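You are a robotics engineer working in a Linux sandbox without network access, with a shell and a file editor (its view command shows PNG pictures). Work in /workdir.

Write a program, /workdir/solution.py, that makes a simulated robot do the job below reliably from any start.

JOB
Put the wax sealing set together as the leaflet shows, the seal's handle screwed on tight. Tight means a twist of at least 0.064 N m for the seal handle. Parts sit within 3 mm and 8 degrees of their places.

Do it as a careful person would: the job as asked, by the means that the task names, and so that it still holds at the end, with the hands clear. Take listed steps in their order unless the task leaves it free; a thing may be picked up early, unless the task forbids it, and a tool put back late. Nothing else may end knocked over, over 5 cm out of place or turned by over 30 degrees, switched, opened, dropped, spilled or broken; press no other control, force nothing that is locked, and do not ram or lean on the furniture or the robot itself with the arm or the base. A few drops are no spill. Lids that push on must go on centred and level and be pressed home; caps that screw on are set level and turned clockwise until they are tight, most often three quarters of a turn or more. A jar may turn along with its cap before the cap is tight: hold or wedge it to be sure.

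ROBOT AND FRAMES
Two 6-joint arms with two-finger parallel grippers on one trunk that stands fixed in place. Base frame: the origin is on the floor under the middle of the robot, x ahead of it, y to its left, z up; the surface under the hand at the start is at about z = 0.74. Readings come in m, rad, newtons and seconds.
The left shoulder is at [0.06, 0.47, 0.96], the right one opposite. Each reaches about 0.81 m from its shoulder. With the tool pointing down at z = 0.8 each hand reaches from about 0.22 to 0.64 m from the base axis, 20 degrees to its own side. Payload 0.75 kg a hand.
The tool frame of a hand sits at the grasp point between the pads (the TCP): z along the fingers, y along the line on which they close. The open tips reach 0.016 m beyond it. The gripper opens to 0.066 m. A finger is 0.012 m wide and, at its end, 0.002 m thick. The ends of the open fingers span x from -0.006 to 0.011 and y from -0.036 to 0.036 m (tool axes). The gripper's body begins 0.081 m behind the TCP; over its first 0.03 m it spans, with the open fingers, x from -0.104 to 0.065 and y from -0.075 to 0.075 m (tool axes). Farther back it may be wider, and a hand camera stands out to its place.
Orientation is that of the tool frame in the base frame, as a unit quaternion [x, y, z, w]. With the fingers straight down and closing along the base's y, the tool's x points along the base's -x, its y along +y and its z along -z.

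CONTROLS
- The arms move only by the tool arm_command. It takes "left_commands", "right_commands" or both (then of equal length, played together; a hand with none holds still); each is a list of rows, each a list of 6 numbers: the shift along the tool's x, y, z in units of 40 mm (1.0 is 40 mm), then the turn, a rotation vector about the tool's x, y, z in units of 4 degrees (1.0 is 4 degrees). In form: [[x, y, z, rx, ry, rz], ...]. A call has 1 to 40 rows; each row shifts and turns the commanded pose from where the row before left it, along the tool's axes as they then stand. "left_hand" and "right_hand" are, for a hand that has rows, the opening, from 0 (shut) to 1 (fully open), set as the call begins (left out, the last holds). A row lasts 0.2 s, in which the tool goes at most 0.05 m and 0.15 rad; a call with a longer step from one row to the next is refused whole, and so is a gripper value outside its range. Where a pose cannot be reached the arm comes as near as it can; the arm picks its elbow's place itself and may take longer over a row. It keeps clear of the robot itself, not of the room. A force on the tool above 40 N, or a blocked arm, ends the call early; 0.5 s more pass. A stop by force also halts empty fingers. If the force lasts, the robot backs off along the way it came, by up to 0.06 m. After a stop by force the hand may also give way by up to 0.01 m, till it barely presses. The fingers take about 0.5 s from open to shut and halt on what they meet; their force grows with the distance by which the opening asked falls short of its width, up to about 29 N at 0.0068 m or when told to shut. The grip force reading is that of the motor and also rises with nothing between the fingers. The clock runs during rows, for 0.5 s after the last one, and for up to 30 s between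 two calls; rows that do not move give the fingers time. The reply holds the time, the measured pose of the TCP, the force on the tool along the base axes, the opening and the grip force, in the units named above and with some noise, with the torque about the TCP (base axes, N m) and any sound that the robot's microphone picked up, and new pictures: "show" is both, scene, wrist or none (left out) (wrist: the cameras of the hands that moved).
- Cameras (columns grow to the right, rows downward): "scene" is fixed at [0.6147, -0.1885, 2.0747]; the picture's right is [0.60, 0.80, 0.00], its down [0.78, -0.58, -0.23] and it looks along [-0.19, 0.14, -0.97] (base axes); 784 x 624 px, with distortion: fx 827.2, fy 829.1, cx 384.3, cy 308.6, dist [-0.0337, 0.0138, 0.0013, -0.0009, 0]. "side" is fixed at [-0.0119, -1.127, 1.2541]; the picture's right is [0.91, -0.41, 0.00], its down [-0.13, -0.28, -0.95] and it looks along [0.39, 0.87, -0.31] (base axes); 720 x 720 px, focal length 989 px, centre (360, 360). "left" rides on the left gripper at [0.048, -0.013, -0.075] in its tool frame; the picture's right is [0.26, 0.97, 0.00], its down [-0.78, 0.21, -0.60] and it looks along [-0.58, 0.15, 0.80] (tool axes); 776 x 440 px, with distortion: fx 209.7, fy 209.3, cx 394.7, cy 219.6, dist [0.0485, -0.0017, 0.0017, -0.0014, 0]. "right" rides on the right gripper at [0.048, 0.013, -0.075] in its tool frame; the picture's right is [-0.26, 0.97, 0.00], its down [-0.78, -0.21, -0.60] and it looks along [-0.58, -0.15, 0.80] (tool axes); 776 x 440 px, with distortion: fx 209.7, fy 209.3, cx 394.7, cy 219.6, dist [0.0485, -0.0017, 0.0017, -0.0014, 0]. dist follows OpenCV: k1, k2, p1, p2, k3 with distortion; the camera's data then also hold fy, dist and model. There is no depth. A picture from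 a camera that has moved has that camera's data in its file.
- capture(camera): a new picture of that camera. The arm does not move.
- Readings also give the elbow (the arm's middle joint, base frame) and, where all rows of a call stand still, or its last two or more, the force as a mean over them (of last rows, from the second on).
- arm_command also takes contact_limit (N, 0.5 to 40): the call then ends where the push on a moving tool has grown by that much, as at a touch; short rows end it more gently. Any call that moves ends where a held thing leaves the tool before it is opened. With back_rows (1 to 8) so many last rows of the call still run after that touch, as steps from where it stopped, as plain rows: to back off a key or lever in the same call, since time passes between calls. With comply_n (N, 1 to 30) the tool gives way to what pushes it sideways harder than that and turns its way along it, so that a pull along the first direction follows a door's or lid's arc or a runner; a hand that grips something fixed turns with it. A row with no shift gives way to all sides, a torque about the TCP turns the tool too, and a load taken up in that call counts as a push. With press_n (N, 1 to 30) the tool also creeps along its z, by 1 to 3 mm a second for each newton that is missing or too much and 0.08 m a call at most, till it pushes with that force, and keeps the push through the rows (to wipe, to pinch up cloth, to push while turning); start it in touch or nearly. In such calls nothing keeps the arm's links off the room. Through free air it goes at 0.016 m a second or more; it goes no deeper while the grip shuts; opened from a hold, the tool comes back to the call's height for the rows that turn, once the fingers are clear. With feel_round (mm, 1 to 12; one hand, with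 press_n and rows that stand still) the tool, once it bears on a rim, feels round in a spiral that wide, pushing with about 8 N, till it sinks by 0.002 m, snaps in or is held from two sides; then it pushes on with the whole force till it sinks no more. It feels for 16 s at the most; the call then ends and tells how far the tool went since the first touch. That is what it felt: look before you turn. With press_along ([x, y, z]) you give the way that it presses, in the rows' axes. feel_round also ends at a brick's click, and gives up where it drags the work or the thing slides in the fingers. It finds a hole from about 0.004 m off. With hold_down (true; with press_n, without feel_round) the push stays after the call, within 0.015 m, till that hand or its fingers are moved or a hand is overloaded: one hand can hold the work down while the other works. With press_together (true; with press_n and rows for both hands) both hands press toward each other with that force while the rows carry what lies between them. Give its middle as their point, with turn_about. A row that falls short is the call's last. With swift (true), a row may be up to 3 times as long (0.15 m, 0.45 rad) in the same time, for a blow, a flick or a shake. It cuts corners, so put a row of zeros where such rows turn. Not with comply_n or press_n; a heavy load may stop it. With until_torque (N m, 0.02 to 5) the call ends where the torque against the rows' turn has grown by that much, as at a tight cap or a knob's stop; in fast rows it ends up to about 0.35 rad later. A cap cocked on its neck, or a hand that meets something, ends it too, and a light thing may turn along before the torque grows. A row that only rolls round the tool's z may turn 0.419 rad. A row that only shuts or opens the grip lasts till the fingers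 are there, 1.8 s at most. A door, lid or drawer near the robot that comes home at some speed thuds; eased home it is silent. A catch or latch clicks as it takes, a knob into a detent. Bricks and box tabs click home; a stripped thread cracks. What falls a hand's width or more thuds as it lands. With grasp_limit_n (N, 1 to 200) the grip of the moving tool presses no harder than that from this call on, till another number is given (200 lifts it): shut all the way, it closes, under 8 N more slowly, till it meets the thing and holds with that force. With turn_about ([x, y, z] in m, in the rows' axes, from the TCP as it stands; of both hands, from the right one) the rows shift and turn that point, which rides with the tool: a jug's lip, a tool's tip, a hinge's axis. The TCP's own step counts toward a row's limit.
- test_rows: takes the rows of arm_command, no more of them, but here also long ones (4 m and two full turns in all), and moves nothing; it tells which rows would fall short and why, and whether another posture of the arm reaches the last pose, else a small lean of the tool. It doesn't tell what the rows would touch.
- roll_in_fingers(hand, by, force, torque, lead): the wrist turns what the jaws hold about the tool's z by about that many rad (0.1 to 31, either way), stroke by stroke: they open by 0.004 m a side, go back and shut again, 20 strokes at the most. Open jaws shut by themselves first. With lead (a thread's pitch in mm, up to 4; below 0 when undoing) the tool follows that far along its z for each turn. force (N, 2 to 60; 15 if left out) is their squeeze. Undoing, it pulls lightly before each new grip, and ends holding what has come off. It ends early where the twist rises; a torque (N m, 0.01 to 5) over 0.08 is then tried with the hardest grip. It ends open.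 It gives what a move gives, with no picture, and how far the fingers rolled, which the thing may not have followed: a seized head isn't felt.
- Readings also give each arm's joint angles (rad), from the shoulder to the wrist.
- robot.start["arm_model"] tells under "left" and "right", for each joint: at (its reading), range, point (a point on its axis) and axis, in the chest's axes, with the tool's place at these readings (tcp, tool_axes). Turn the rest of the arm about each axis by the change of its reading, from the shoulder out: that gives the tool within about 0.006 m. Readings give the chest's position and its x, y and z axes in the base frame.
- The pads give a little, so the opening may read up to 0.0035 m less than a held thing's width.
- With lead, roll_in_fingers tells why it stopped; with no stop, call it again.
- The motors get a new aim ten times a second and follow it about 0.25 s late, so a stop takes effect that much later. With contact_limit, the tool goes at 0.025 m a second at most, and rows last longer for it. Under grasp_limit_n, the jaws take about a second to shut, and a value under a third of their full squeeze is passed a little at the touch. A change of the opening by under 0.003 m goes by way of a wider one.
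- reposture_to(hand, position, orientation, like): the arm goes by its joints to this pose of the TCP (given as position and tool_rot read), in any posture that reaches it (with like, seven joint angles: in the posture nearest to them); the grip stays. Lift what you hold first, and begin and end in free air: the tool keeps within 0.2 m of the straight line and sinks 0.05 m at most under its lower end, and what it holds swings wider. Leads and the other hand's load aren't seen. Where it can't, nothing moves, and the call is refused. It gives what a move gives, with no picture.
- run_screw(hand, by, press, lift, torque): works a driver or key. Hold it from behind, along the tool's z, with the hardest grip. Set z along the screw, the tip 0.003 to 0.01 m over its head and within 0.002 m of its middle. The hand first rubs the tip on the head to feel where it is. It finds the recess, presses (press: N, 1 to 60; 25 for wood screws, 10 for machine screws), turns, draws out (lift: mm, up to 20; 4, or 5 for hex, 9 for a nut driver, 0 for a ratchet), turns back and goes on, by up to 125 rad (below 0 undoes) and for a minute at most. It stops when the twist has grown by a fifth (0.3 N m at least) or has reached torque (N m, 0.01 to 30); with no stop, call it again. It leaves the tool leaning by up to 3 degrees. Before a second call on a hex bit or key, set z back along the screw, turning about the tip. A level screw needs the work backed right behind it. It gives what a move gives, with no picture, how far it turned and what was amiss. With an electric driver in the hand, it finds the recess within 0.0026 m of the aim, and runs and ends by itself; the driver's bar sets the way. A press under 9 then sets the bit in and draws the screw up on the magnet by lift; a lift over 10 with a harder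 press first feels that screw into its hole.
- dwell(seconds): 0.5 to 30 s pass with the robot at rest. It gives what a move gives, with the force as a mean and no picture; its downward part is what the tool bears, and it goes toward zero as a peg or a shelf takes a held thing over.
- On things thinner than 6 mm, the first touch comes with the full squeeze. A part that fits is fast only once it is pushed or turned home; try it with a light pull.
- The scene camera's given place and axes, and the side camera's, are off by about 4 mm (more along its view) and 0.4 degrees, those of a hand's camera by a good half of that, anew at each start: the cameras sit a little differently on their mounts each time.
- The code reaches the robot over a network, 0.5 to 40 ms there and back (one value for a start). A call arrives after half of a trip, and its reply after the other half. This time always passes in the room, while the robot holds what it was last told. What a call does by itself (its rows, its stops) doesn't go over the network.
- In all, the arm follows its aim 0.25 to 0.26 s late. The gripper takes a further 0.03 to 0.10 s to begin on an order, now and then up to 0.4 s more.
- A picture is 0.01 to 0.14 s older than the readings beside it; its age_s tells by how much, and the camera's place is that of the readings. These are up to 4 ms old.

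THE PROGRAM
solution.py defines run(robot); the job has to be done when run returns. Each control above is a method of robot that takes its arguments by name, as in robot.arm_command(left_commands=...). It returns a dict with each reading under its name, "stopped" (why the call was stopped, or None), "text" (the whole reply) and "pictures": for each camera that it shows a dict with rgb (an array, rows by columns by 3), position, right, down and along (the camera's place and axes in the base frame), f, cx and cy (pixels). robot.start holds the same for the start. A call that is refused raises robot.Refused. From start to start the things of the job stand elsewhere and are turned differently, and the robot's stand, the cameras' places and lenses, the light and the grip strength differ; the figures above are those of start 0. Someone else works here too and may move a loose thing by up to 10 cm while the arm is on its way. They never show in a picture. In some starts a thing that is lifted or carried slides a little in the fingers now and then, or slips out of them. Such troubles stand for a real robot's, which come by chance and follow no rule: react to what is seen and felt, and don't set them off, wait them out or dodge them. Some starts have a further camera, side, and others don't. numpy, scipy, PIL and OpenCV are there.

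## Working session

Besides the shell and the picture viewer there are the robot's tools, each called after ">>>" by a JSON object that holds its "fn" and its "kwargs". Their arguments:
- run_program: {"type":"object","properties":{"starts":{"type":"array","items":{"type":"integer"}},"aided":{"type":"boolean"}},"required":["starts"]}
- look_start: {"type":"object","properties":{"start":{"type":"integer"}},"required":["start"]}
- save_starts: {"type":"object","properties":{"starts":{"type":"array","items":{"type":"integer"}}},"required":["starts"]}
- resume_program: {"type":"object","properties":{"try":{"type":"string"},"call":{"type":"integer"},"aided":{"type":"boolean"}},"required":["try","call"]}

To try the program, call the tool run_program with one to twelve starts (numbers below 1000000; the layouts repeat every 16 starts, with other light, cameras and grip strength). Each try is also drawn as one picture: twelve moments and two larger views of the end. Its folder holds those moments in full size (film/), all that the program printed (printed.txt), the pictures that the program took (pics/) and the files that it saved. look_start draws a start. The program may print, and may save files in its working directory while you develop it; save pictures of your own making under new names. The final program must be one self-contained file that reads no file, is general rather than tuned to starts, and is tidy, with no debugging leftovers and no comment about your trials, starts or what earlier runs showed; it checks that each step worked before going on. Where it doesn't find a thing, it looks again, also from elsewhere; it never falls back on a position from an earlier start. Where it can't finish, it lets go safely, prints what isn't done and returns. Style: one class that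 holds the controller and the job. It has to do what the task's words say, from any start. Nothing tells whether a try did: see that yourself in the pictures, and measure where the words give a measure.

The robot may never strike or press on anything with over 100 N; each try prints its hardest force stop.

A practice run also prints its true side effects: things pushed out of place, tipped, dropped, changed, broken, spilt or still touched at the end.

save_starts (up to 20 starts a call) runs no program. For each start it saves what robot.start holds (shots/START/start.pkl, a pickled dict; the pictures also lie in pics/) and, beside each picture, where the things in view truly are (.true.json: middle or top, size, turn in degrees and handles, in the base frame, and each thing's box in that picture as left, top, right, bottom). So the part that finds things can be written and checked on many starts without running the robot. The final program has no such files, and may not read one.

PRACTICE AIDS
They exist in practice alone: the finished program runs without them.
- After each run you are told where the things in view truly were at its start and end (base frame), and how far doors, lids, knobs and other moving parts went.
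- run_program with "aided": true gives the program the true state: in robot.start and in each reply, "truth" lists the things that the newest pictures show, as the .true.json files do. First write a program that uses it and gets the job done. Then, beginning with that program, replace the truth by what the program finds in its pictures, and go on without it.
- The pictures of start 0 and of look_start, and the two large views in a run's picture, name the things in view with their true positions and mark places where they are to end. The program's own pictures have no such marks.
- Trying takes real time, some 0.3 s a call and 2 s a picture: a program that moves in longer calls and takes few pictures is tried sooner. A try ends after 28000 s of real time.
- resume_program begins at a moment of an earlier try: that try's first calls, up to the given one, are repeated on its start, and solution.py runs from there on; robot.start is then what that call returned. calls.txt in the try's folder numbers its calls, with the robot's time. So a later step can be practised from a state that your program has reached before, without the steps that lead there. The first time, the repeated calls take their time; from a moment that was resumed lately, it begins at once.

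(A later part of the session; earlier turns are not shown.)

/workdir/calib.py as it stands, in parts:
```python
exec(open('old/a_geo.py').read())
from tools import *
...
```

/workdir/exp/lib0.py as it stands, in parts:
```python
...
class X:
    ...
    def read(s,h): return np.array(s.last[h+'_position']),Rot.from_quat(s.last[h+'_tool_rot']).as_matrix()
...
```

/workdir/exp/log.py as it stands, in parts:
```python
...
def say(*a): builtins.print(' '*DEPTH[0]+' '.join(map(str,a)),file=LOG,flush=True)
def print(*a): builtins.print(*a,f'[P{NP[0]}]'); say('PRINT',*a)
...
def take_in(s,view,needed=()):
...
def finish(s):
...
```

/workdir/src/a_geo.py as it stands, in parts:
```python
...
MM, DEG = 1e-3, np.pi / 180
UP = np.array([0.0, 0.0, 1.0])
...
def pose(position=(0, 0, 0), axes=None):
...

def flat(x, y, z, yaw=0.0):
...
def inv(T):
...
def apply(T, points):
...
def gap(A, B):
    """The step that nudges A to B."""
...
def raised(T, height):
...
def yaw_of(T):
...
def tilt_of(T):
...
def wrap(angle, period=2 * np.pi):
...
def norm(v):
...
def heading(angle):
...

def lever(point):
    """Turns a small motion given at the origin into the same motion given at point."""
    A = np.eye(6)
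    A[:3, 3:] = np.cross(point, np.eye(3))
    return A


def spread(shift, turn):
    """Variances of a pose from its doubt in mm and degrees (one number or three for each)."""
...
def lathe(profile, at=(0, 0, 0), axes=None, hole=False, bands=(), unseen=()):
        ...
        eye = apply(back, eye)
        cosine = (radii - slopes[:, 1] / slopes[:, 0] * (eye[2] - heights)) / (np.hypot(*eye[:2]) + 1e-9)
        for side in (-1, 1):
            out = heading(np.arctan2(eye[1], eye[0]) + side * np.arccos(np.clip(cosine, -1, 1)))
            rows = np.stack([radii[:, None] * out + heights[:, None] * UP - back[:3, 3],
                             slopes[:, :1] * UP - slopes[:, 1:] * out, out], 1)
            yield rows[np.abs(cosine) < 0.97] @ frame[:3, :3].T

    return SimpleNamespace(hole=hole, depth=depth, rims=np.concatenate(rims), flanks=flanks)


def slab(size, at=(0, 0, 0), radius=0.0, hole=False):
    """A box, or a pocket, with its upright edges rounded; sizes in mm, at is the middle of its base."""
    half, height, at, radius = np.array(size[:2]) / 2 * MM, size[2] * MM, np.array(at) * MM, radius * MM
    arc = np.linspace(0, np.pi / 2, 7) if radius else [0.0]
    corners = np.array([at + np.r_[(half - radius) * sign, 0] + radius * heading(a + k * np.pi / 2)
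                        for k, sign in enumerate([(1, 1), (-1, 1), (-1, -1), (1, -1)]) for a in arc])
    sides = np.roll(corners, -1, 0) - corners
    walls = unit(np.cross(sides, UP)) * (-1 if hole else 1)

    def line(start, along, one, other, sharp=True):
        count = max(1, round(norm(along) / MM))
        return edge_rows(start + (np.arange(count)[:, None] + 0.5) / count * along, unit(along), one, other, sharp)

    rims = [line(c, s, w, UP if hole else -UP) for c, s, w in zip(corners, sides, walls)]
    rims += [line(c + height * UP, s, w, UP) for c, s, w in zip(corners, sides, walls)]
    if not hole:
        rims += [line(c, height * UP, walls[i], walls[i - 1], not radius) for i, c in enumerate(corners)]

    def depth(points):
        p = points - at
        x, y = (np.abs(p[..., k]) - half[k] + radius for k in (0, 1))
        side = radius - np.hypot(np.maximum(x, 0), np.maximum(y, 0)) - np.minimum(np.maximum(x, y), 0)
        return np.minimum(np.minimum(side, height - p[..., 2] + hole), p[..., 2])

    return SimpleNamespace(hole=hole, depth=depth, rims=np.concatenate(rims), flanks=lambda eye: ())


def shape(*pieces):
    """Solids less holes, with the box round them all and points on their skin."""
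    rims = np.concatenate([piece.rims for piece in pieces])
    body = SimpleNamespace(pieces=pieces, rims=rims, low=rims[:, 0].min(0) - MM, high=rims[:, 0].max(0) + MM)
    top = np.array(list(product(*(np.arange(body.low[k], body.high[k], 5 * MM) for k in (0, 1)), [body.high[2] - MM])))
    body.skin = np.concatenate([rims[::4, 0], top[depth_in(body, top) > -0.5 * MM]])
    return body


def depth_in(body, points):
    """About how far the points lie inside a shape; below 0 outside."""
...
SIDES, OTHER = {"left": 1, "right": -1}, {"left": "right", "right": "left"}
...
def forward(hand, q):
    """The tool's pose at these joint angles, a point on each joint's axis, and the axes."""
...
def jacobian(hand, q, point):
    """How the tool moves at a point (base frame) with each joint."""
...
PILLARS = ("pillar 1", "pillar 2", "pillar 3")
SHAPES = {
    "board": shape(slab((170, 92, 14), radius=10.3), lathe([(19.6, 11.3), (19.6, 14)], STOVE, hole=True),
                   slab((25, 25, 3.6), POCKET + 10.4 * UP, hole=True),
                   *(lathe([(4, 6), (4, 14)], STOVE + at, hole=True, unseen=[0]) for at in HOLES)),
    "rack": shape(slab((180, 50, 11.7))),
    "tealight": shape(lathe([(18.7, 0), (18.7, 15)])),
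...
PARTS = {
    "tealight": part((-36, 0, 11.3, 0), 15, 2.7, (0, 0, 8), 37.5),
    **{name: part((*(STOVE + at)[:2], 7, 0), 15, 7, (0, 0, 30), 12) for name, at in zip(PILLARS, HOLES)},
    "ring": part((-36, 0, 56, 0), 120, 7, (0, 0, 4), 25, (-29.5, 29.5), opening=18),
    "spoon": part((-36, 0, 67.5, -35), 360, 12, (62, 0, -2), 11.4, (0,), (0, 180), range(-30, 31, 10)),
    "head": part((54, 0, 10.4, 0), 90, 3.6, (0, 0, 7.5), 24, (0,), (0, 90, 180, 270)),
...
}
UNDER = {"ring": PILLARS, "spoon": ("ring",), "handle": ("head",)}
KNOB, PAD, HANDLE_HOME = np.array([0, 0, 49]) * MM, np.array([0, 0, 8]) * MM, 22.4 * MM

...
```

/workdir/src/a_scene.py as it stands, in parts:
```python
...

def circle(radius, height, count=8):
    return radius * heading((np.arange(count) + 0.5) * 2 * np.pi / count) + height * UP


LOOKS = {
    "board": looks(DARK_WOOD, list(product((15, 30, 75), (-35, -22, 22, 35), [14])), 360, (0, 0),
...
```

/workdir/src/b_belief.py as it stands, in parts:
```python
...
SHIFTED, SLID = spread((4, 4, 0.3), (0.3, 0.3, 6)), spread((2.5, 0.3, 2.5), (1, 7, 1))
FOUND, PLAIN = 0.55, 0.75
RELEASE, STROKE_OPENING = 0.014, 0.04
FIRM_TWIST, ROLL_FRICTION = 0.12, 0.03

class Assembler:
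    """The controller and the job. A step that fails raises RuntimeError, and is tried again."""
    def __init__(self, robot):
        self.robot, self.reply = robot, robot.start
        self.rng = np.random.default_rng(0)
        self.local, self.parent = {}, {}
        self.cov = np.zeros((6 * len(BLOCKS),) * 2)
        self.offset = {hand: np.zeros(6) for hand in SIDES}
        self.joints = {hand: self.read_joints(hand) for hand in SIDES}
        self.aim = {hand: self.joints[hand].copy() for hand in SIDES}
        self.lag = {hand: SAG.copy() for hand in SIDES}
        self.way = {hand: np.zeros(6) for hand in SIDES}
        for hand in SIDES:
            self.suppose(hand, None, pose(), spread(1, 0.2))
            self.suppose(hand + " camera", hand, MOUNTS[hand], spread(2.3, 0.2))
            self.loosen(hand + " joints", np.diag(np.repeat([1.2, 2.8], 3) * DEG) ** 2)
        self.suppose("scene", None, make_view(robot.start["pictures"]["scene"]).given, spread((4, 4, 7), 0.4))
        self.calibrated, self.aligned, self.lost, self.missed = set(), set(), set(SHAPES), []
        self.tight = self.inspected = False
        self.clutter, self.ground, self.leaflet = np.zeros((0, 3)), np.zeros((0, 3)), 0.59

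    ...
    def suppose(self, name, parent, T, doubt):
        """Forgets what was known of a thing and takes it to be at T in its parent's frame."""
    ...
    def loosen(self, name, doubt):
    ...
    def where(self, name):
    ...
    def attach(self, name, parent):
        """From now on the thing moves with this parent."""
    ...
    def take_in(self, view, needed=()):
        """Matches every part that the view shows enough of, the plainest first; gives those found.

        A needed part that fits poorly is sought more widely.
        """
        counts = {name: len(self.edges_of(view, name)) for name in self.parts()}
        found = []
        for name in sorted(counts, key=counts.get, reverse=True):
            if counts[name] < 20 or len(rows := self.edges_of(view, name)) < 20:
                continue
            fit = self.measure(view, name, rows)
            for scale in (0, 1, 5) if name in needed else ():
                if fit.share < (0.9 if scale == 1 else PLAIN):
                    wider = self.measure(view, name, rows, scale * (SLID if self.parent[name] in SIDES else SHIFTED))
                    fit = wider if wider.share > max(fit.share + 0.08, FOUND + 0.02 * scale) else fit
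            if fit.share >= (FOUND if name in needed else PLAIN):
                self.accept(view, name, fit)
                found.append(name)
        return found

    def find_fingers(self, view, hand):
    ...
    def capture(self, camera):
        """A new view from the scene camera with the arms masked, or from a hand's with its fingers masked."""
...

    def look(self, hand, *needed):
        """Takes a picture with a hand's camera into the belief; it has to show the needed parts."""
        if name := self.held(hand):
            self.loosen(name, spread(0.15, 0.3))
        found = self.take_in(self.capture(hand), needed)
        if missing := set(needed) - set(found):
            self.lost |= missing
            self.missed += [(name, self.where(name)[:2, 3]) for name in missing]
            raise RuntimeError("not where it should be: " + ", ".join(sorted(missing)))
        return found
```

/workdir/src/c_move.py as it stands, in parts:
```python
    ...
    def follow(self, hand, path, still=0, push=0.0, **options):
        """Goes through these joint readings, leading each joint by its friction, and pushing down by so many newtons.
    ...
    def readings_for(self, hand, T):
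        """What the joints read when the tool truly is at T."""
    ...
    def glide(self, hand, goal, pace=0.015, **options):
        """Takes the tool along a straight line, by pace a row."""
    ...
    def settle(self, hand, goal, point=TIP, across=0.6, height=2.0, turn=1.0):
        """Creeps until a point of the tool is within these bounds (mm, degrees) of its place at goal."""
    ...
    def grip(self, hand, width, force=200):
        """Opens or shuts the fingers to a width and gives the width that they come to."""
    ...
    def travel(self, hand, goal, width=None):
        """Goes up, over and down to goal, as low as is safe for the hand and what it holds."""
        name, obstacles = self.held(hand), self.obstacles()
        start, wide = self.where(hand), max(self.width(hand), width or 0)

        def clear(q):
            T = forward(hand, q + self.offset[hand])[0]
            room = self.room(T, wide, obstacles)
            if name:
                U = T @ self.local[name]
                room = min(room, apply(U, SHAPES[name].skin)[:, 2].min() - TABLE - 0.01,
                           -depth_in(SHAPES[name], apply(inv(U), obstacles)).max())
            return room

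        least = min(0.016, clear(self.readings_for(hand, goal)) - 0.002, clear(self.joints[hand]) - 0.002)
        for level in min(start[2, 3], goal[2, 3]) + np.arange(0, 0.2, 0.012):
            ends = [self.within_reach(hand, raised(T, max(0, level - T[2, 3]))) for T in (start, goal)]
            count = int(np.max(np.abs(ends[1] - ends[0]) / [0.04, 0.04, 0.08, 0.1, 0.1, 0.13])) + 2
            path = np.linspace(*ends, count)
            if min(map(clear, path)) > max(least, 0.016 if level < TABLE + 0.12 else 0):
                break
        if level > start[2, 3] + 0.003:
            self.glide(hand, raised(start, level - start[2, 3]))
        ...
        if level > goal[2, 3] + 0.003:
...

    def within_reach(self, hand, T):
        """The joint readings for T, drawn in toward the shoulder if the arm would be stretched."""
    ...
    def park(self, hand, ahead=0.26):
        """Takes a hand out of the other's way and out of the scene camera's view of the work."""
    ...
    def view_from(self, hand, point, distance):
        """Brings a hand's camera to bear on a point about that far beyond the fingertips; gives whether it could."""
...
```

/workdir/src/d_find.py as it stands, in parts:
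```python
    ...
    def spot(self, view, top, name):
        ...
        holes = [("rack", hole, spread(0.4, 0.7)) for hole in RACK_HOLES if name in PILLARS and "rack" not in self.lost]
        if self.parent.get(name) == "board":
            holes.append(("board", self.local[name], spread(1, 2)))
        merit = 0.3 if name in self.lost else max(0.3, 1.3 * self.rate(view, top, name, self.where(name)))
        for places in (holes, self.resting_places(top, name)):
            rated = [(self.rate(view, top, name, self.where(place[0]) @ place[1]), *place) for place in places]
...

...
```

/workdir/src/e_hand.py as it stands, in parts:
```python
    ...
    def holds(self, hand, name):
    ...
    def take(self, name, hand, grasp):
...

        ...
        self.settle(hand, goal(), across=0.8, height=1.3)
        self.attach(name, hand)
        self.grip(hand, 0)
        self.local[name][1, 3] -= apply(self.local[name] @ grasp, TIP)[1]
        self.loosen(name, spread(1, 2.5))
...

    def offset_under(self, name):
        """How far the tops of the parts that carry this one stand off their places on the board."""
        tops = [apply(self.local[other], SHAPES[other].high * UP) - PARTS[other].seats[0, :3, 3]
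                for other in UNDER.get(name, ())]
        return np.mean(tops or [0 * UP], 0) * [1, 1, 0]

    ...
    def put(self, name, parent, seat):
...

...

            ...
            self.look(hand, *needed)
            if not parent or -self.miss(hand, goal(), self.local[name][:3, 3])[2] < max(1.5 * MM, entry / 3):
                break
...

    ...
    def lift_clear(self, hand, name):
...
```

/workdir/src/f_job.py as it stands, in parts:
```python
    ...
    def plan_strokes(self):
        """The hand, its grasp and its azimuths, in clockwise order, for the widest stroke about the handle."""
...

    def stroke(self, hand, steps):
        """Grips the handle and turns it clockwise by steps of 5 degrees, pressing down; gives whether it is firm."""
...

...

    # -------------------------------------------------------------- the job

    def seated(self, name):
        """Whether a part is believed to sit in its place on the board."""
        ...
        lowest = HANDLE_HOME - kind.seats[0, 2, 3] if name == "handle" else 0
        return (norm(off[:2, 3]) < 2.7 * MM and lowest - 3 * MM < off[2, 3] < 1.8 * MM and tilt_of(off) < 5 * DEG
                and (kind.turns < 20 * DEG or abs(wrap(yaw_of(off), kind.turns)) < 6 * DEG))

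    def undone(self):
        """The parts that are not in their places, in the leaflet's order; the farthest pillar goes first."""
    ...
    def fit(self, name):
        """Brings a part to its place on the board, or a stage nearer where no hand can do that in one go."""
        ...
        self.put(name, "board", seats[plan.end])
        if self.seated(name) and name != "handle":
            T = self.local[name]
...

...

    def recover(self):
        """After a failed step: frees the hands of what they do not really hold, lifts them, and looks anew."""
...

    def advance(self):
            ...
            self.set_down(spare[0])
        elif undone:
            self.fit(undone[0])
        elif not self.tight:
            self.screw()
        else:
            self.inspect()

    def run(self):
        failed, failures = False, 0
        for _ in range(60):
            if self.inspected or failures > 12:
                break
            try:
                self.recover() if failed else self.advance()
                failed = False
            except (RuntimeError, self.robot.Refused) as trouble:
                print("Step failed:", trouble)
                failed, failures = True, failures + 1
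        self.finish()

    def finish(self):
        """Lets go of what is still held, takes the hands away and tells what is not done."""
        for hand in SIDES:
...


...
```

```bash
cd /workdir && cp -r src old/src_018 && python - <<'E'
import re
def sub(f,a,b,n=1):
    s=open(f).read(); assert s.count(a)>=1,(f,a); assert n==0 or s.count(a)==n,(f,a,s.count(a)); open(f,'w').write(s.replace(a,b))
G,B,C,D,H,J=['src/'+x for x in('a_geo.py','b_belief.py','c_move.py','d_find.py','e_hand.py','f_job.py')]
# skins along lathes
sub(G,'''    return SimpleNamespace(hole=hole, depth=depth, rims=np.concatenate(rims), flanks=flanks)''',
'''    sides = [apply(frame, circle(radius, height)) for radius, height in zip(radii[4::7], heights[4::7])]
    return SimpleNamespace(hole=hole, depth=depth, rims=np.concatenate(rims), flanks=flanks, sides=sides)''')
sub(G,'rims=np.concatenate(rims), flanks=lambda eye: ())','rims=np.concatenate(rims), flanks=lambda eye: (), sides=[])')
sub(G,'''    body.skin = np.concatenate([rims[::4, 0], top[depth_in(body, top) > -0.5 * MM]])''',
'''    sides = [points for piece in pieces for points in piece.sides]
    body.skin = np.concatenate([rims[::4, 0], top[depth_in(body, top) > -0.5 * MM], *sides])''')
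sub('src/a_scene.py','''def circle(radius, height, count=8):
    return radius * heading((np.arange(count) + 0.5) * 2 * np.pi / count) + height * UP


''','')
sub(G,'''def lever(point):''','''def circle(radius, height, count=8):
    return radius * heading((np.arange(count) + 0.5) * 2 * np.pi / count) + height * UP


def lever(point):''')
sub(G,'''UNDER = {"ring": PILLARS, "spoon": ("ring",), "handle": ("head",)}''','''UNDER = {"ring": PILLARS, "handle": ("head",)}''')
sub(G,'22.4 * MM','23.4 * MM')
# belief
sub(B,'FIRM_TWIST, ROLL_FRICTION = 0.12, 0.03','FIRM_TWIST, ROLL_FRICTION = 0.14, 0.03')
sub(B,'''        self.calibrated, self.aligned, self.lost, self.missed = set(), set(), set(SHAPES), []
        self.tight = self.inspected = False''','''        self.calibrated, self.aligned = set(), set()
        self.lost, self.doubted, self.missed = set(SHAPES), set(), []
        self.turned, self.tight = 0.0, False''')
sub(B,'''        A needed part that fits poorly is sought more widely.
''','''        A needed part that fits poorly is sought more widely. A part on the board that does not show is doubted.
''')
sub(B,'''                found.append(name)
        return found
''','''                self.doubted.discard(name)
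                found.append(name)
            elif fit.share < ABSENT and len(rows) > 50 and self.parent[name] == "board":
                self.doubted.add(name)
        return found
''')
sub(B,'FOUND, PLAIN = 0.55, 0.75','ABSENT, FOUND, PLAIN = 0.42, 0.55, 0.75')
sub(B,'''    def look(self, hand, *needed):''','''    def look(self, hand, *needed, wanted=()):''')
sub(B,'self.take_in(self.capture(hand), needed)','self.take_in(self.capture(hand), {*needed, *wanted})')
# travel
s=open(C).read(); a=s.index('        least = min(0.016'); b=s.index('        if level > start[2, 3] + 0.003')
s=s[:a]+'''        ways = []
        for level in min(start[2, 3], goal[2, 3]) + np.arange(0, 0.2, 0.012):
            ends = [self.within_reach(hand, raised(T, max(0, level - T[2, 3]))) for T in (start, goal)]
            count = int(np.max(np.abs(ends[1] - ends[0]) / [0.04, 0.04, 0.08, 0.1, 0.1, 0.13])) + 2
            ways.append((min(map(clear, np.linspace(*ends, 2 * count))), level, ends, count))
            if ways[-1][0] > CLEARANCE:
                break
        _, level, path, count = max(ways, key=lambda way: way[0])
'''+s[b:]
open(C,'w').write(s)
sub(B,'RELEASE, STROKE_OPENING = 0.014, 0.04','CLEARANCE, RELEASE, STROKE_OPENING = 0.016, 0.014, 0.04')
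# spot
sub(D,'''        if self.parent.get(name) == "board":
            holes.append(("board", self.local[name], spread(1, 2)))
''','''        if self.parent.get(name) == "board":
            turns = np.arange(0, 360, 4 if name == "spoon" else 360) * DEG
            holes += [("board", self.local[name] @ flat(0, 0, 0, turn), spread(1, 2)) for turn in turns]
''')
# hand
sub(H,'''        self.attach(name, hand)
        self.grip(hand, 0)
''','''        if holder := self.parent[name]:
            self.attach(name, hand)
            self.loosen(holder, spread((2, 2, 0), (0, 0, 1.5)))
        self.attach(name, hand)
        self.grip(hand, 0)
''')
sub(H,'''        if holder := self.parent[name]:
            self.attach(name, hand)
            self.loosen(holder, spread((2, 2, 0), (0, 0, 1.5)))
        self.attach(name, hand)
''','''        holder = self.parent[name]
        self.attach(name, hand)
        if holder:
            self.loosen(holder, spread((2, 2, 0), (0, 0, 1.5)))
''')
sub(H,'''        """How far the tops of the parts that carry this one stand off their places on the board."""''','''        """Half of how far the tops of the parts that this one fits onto stand off their places on the board."""''')
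sub(H,'return np.mean(tops or [0 * UP], 0) * [1, 1, 0]','return np.mean(tops or [0 * UP], 0) * [0.5, 0.5, 0]')
sub(H,'max(1.5 * MM, entry / 3)','max(2.1 * MM, entry / 2.5)')
# job
s=open(J).read(); a=s.index('    def stroke(self'); b=s.index('    # -------------------------------------------------------------- the job')
s=s[:a]+'''    def stroke(self, hand, steps, stride):
        """Grips the handle and turns it clockwise by steps of 5 degrees, pressing down; gives whether it gets firm."""
        start, axis = self.where(hand), pose(self.where("handle")[:3, 3])
        self.grip(hand, 0)
        if not self.holds(hand, "handle"):
            raise RuntimeError("the fingers have missed the handle")
        made, twist = 0, 0.0
        while made < steps and twist < FIRM_TWIST:
            turns = range(made + 1, min(steps, made + (stride if twist < FIRM_TWIST / 2 else 1)) + 1)
            goals = np.array([axis @ flat(0, 0, 0, -5 * DEG * k) @ inv(axis) @ start for k in turns])
            self.follow(hand, self.readings_for(hand, goals), push=6)
            made, T = turns[-1], self.where(hand)
            twist = -self.reply[hand + "_ft_torque"] @ forward(hand, self.joints[hand])[0][:3, 2] - ROLL_FRICTION
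            if twist < FIRM_TWIST / 2:
                miss = self.miss(hand, goals[-1], PAD) * [1, 1, 0, 1, 1, 1]
                self.lag[hand] += 0.6 * np.linalg.solve(jacobian(hand, self.joints[hand], apply(T, PAD)), miss)
        self.turned += 5 * DEG * made
        self.grip(hand, STROKE_OPENING)
        return twist >= FIRM_TWIST

    def screw(self):
        """Turns the handle down stroke by stroke, until two strokes in a row find it firm on the head."""
        hand, grasp, azimuths = self.plan_strokes()
        firm = 0

        def goal(azimuth):
            return flat(*self.where("handle")[:3, 3], azimuth) @ grasp

        self.park(OTHER[hand])
        self.travel(hand, raised(goal(azimuths[0]), 0.04), STROKE_OPENING)
        self.look(hand, "handle", "board")
        self.glide(hand, raised(goal(azimuths[0]), 0.003), 0.006)
        self.look(hand, "handle", "board")
        ahead = azimuths
        while not self.tight:
            if not self.seated("handle") or not self.seated("head"):
                raise RuntimeError("the seal has left its place")
            if firm > 3 or self.turned > 14 * np.pi:
                raise RuntimeError("the handle does not screw down")
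            self.settle(hand, goal(ahead[0]), PAD, across=1, height=3, turn=2)
            board, low = self.where("board"), self.local["handle"][2, 3] < HANDLE_HOME + 1.9 * MM
            firm = firm + 1 if self.stroke(hand, len(ahead) - 1, 1 if firm else 2 if low else 3) else 0
            self.loosen("handle", spread((0.4, 0.4, 0.7), 0.5))
            self.loosen("board", spread((1.5, 1.5, 0), (0, 0, 3)))
            ahead = azimuths[len(azimuths) // 3:][:9] if firm else azimuths
            now = np.argmin([norm(gap(self.where(hand), goal(azimuth))[3:]) for azimuth in azimuths])
            back = np.linspace(azimuths[now], ahead[0], int(abs(ahead[0] - azimuths[now]) / (10 * DEG)) + 2)
            self.follow(hand, [self.readings_for(hand, goal(azimuth)) for azimuth in back], 1)
            self.look(hand, "handle", "board")
            firm += wrap(yaw_of(board) - yaw_of(self.where("board"))) > 5 * DEG
            self.tight = firm >= 2 and (self.local["handle"][2, 3] < HANDLE_HOME + 1.9 * MM or self.turned > 7 * np.pi)
        self.lift_clear(hand, "handle")
        self.doubted = set(PARTS)

'''+s[b:]
s=s.replace('''twist = -self.reply[hand + "_ft_torque"] @ forward(hand, self.joints[hand])[0][:3, 2] - ROLL_FRICTION''','''twist = -forward(hand, self.joints[hand])[0][:3, 2] @ self.reply[hand + "_ft_torque"] - ROLL_FRICTION''')
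s=s.replace('''norm(off[:2, 3]) < 2.7 * MM and lowest - 3 * MM < off[2, 3] < 1.8 * MM and tilt_of(off) < 5 * DEG''','''norm(off[:2, 3]) < 3.2 * MM and lowest - 3 * MM < off[2, 3] < 2.4 * MM and tilt_of(off) < 4 * DEG''')
a=s.index('        if self.seated(name) and name != "handle":'); b=s.index('    def recover(self)')
s=s[:a]+'''        if name == "handle":
            self.turned, self.tight = 0.0, False
        elif self.seated(name):
            self.suppose(name, "board", flat(*seats[0, :3, 3], yaw_of(self.local[name])), spread((0.4, 0.4, 0.15), 0.7))

    def inspect(self):
        """Looks the work over, from both sides if need be; a part that plainly is not in its place counts as lost."""
        unseen = {name for name in self.doubted if self.seated(name)}
        for name in unseen:
            self.loosen(name, spread((0.5, 0.5, 0.1), 1))
        self.doubted = set()
        for hand in SIDES:
            if unseen and self.view_from(hand, raised(self.where("board"), 0.03)[:3, 3], 0.09):
                unseen -= set(self.look(hand, "board", wanted=unseen))
        self.lost |= unseen & self.doubted
        self.doubted = set()

'''+s[b:]
s=s.replace('''        elif undone:
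            self.fit(undone[0])
        elif not self.tight:
            self.screw()
        else:
            self.inspect()
''','''        elif self.doubted and not any(map(self.held, SIDES)):
            self.inspect()
        elif undone:
            self.fit(undone[0])
        else:
            self.screw()
''')
a=s.index('    def run(self):'); b=s.index('    def finish(self)')
s=s[:a]+'''    def run(self):
        failed, troubles = False, []
        for _ in range(60):
            done = self.tight and not (failed or self.lost or self.doubted or self.undone())
            if done or len(troubles) > 12 or troubles[-4:] == troubles[-1:] * 4 != []:
                break
            try:
                self.recover() if failed else self.advance()
                failed = False
            except (RuntimeError, self.robot.Refused) as trouble:
                print("Step failed:", trouble)
                failed, troubles = True, troubles + [str(trouble)]
        self.finish()

'''+s[b:]
open(J,'w').write(s)
E
cat >> exp/log.py <<'E'
_advance=Assembler.advance
def advance(s):
    if SIM[0]>CAP: s.finish(); raise SystemExit('time cap')
    if s.doubted: say('doubted',sorted(s.doubted))
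    _advance(s)
Assembler.advance=advance
_run=run; CAP=1300
def run(robot):
    try: _run(robot)
    except SystemExit: print('CAP')
E
./mk.sh && echo ok; cat t14.py | head -30
```

```text
ok
# offline planner test on the true layouts
from dev import *
from t12 import Fake,truth_of
for s in map(int,sys.argv[1:]):
    st=pickle.load(open(f'shots/{s}/start.pkl','rb')); A=Assembler(Fake(st)); tr=truth_of(s); seed(A,tr); A.lost=set(SHAPES)-set(A.local)
    lf=[t for k in (s,s+16,s+32) if k<36 for t in truth_of(k) if t['name']=='sealing set leaflet']
    A.leaflet=lf[0]['centre'][0]-.105 if lf else max(.585,A.where('board')[0,3]+.06)
    A.ground=np.array([(x,y,TABLE) for x in np.arange(A.leaflet-.25,A.leaflet-.035,.015) for y in np.arange(-.3,.3,.015)])
    out=[]; t=time.time()
    for n in A.undone():
        if n not in A.local: out.append(n+'?'); continue
        seats=A.where('board')@PARTS[n].seats; p=A.plan(n,A.where(n),seats); txt=f'{n[:3]}:{p.cost:.1f}'
        if p.cost>2.5:
            v=A.plan_stopover(n,A.where(n)); txt+=f'>{v.cost:.1f}'
            if v.cost+.5<p.cost: A.suppose(n,None,v.place,spread(1,1)); p=A.plan(n,A.where(n),seats); txt+=v.hand[0].upper()
        if p.cost<np.inf: txt+=f'{p.hand[0]}{180-np.degrees(tilt_of(p.grasp)):.0f}'
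        A.suppose(n,'board',PARTS[n].seats[getattr(p,'end',0)],spread(1,1)); out.append(txt)
    try: h,g,az=A.plan_strokes(); out.append(f'screw {h[0]}{180-np.degrees(tilt_of(g)):.0f} {5*len(az)-5}')
    except Exception as e: out.append(repr(e))
    print(s,f'{time.time()-t:.0f}s',*out,flush=True)
```

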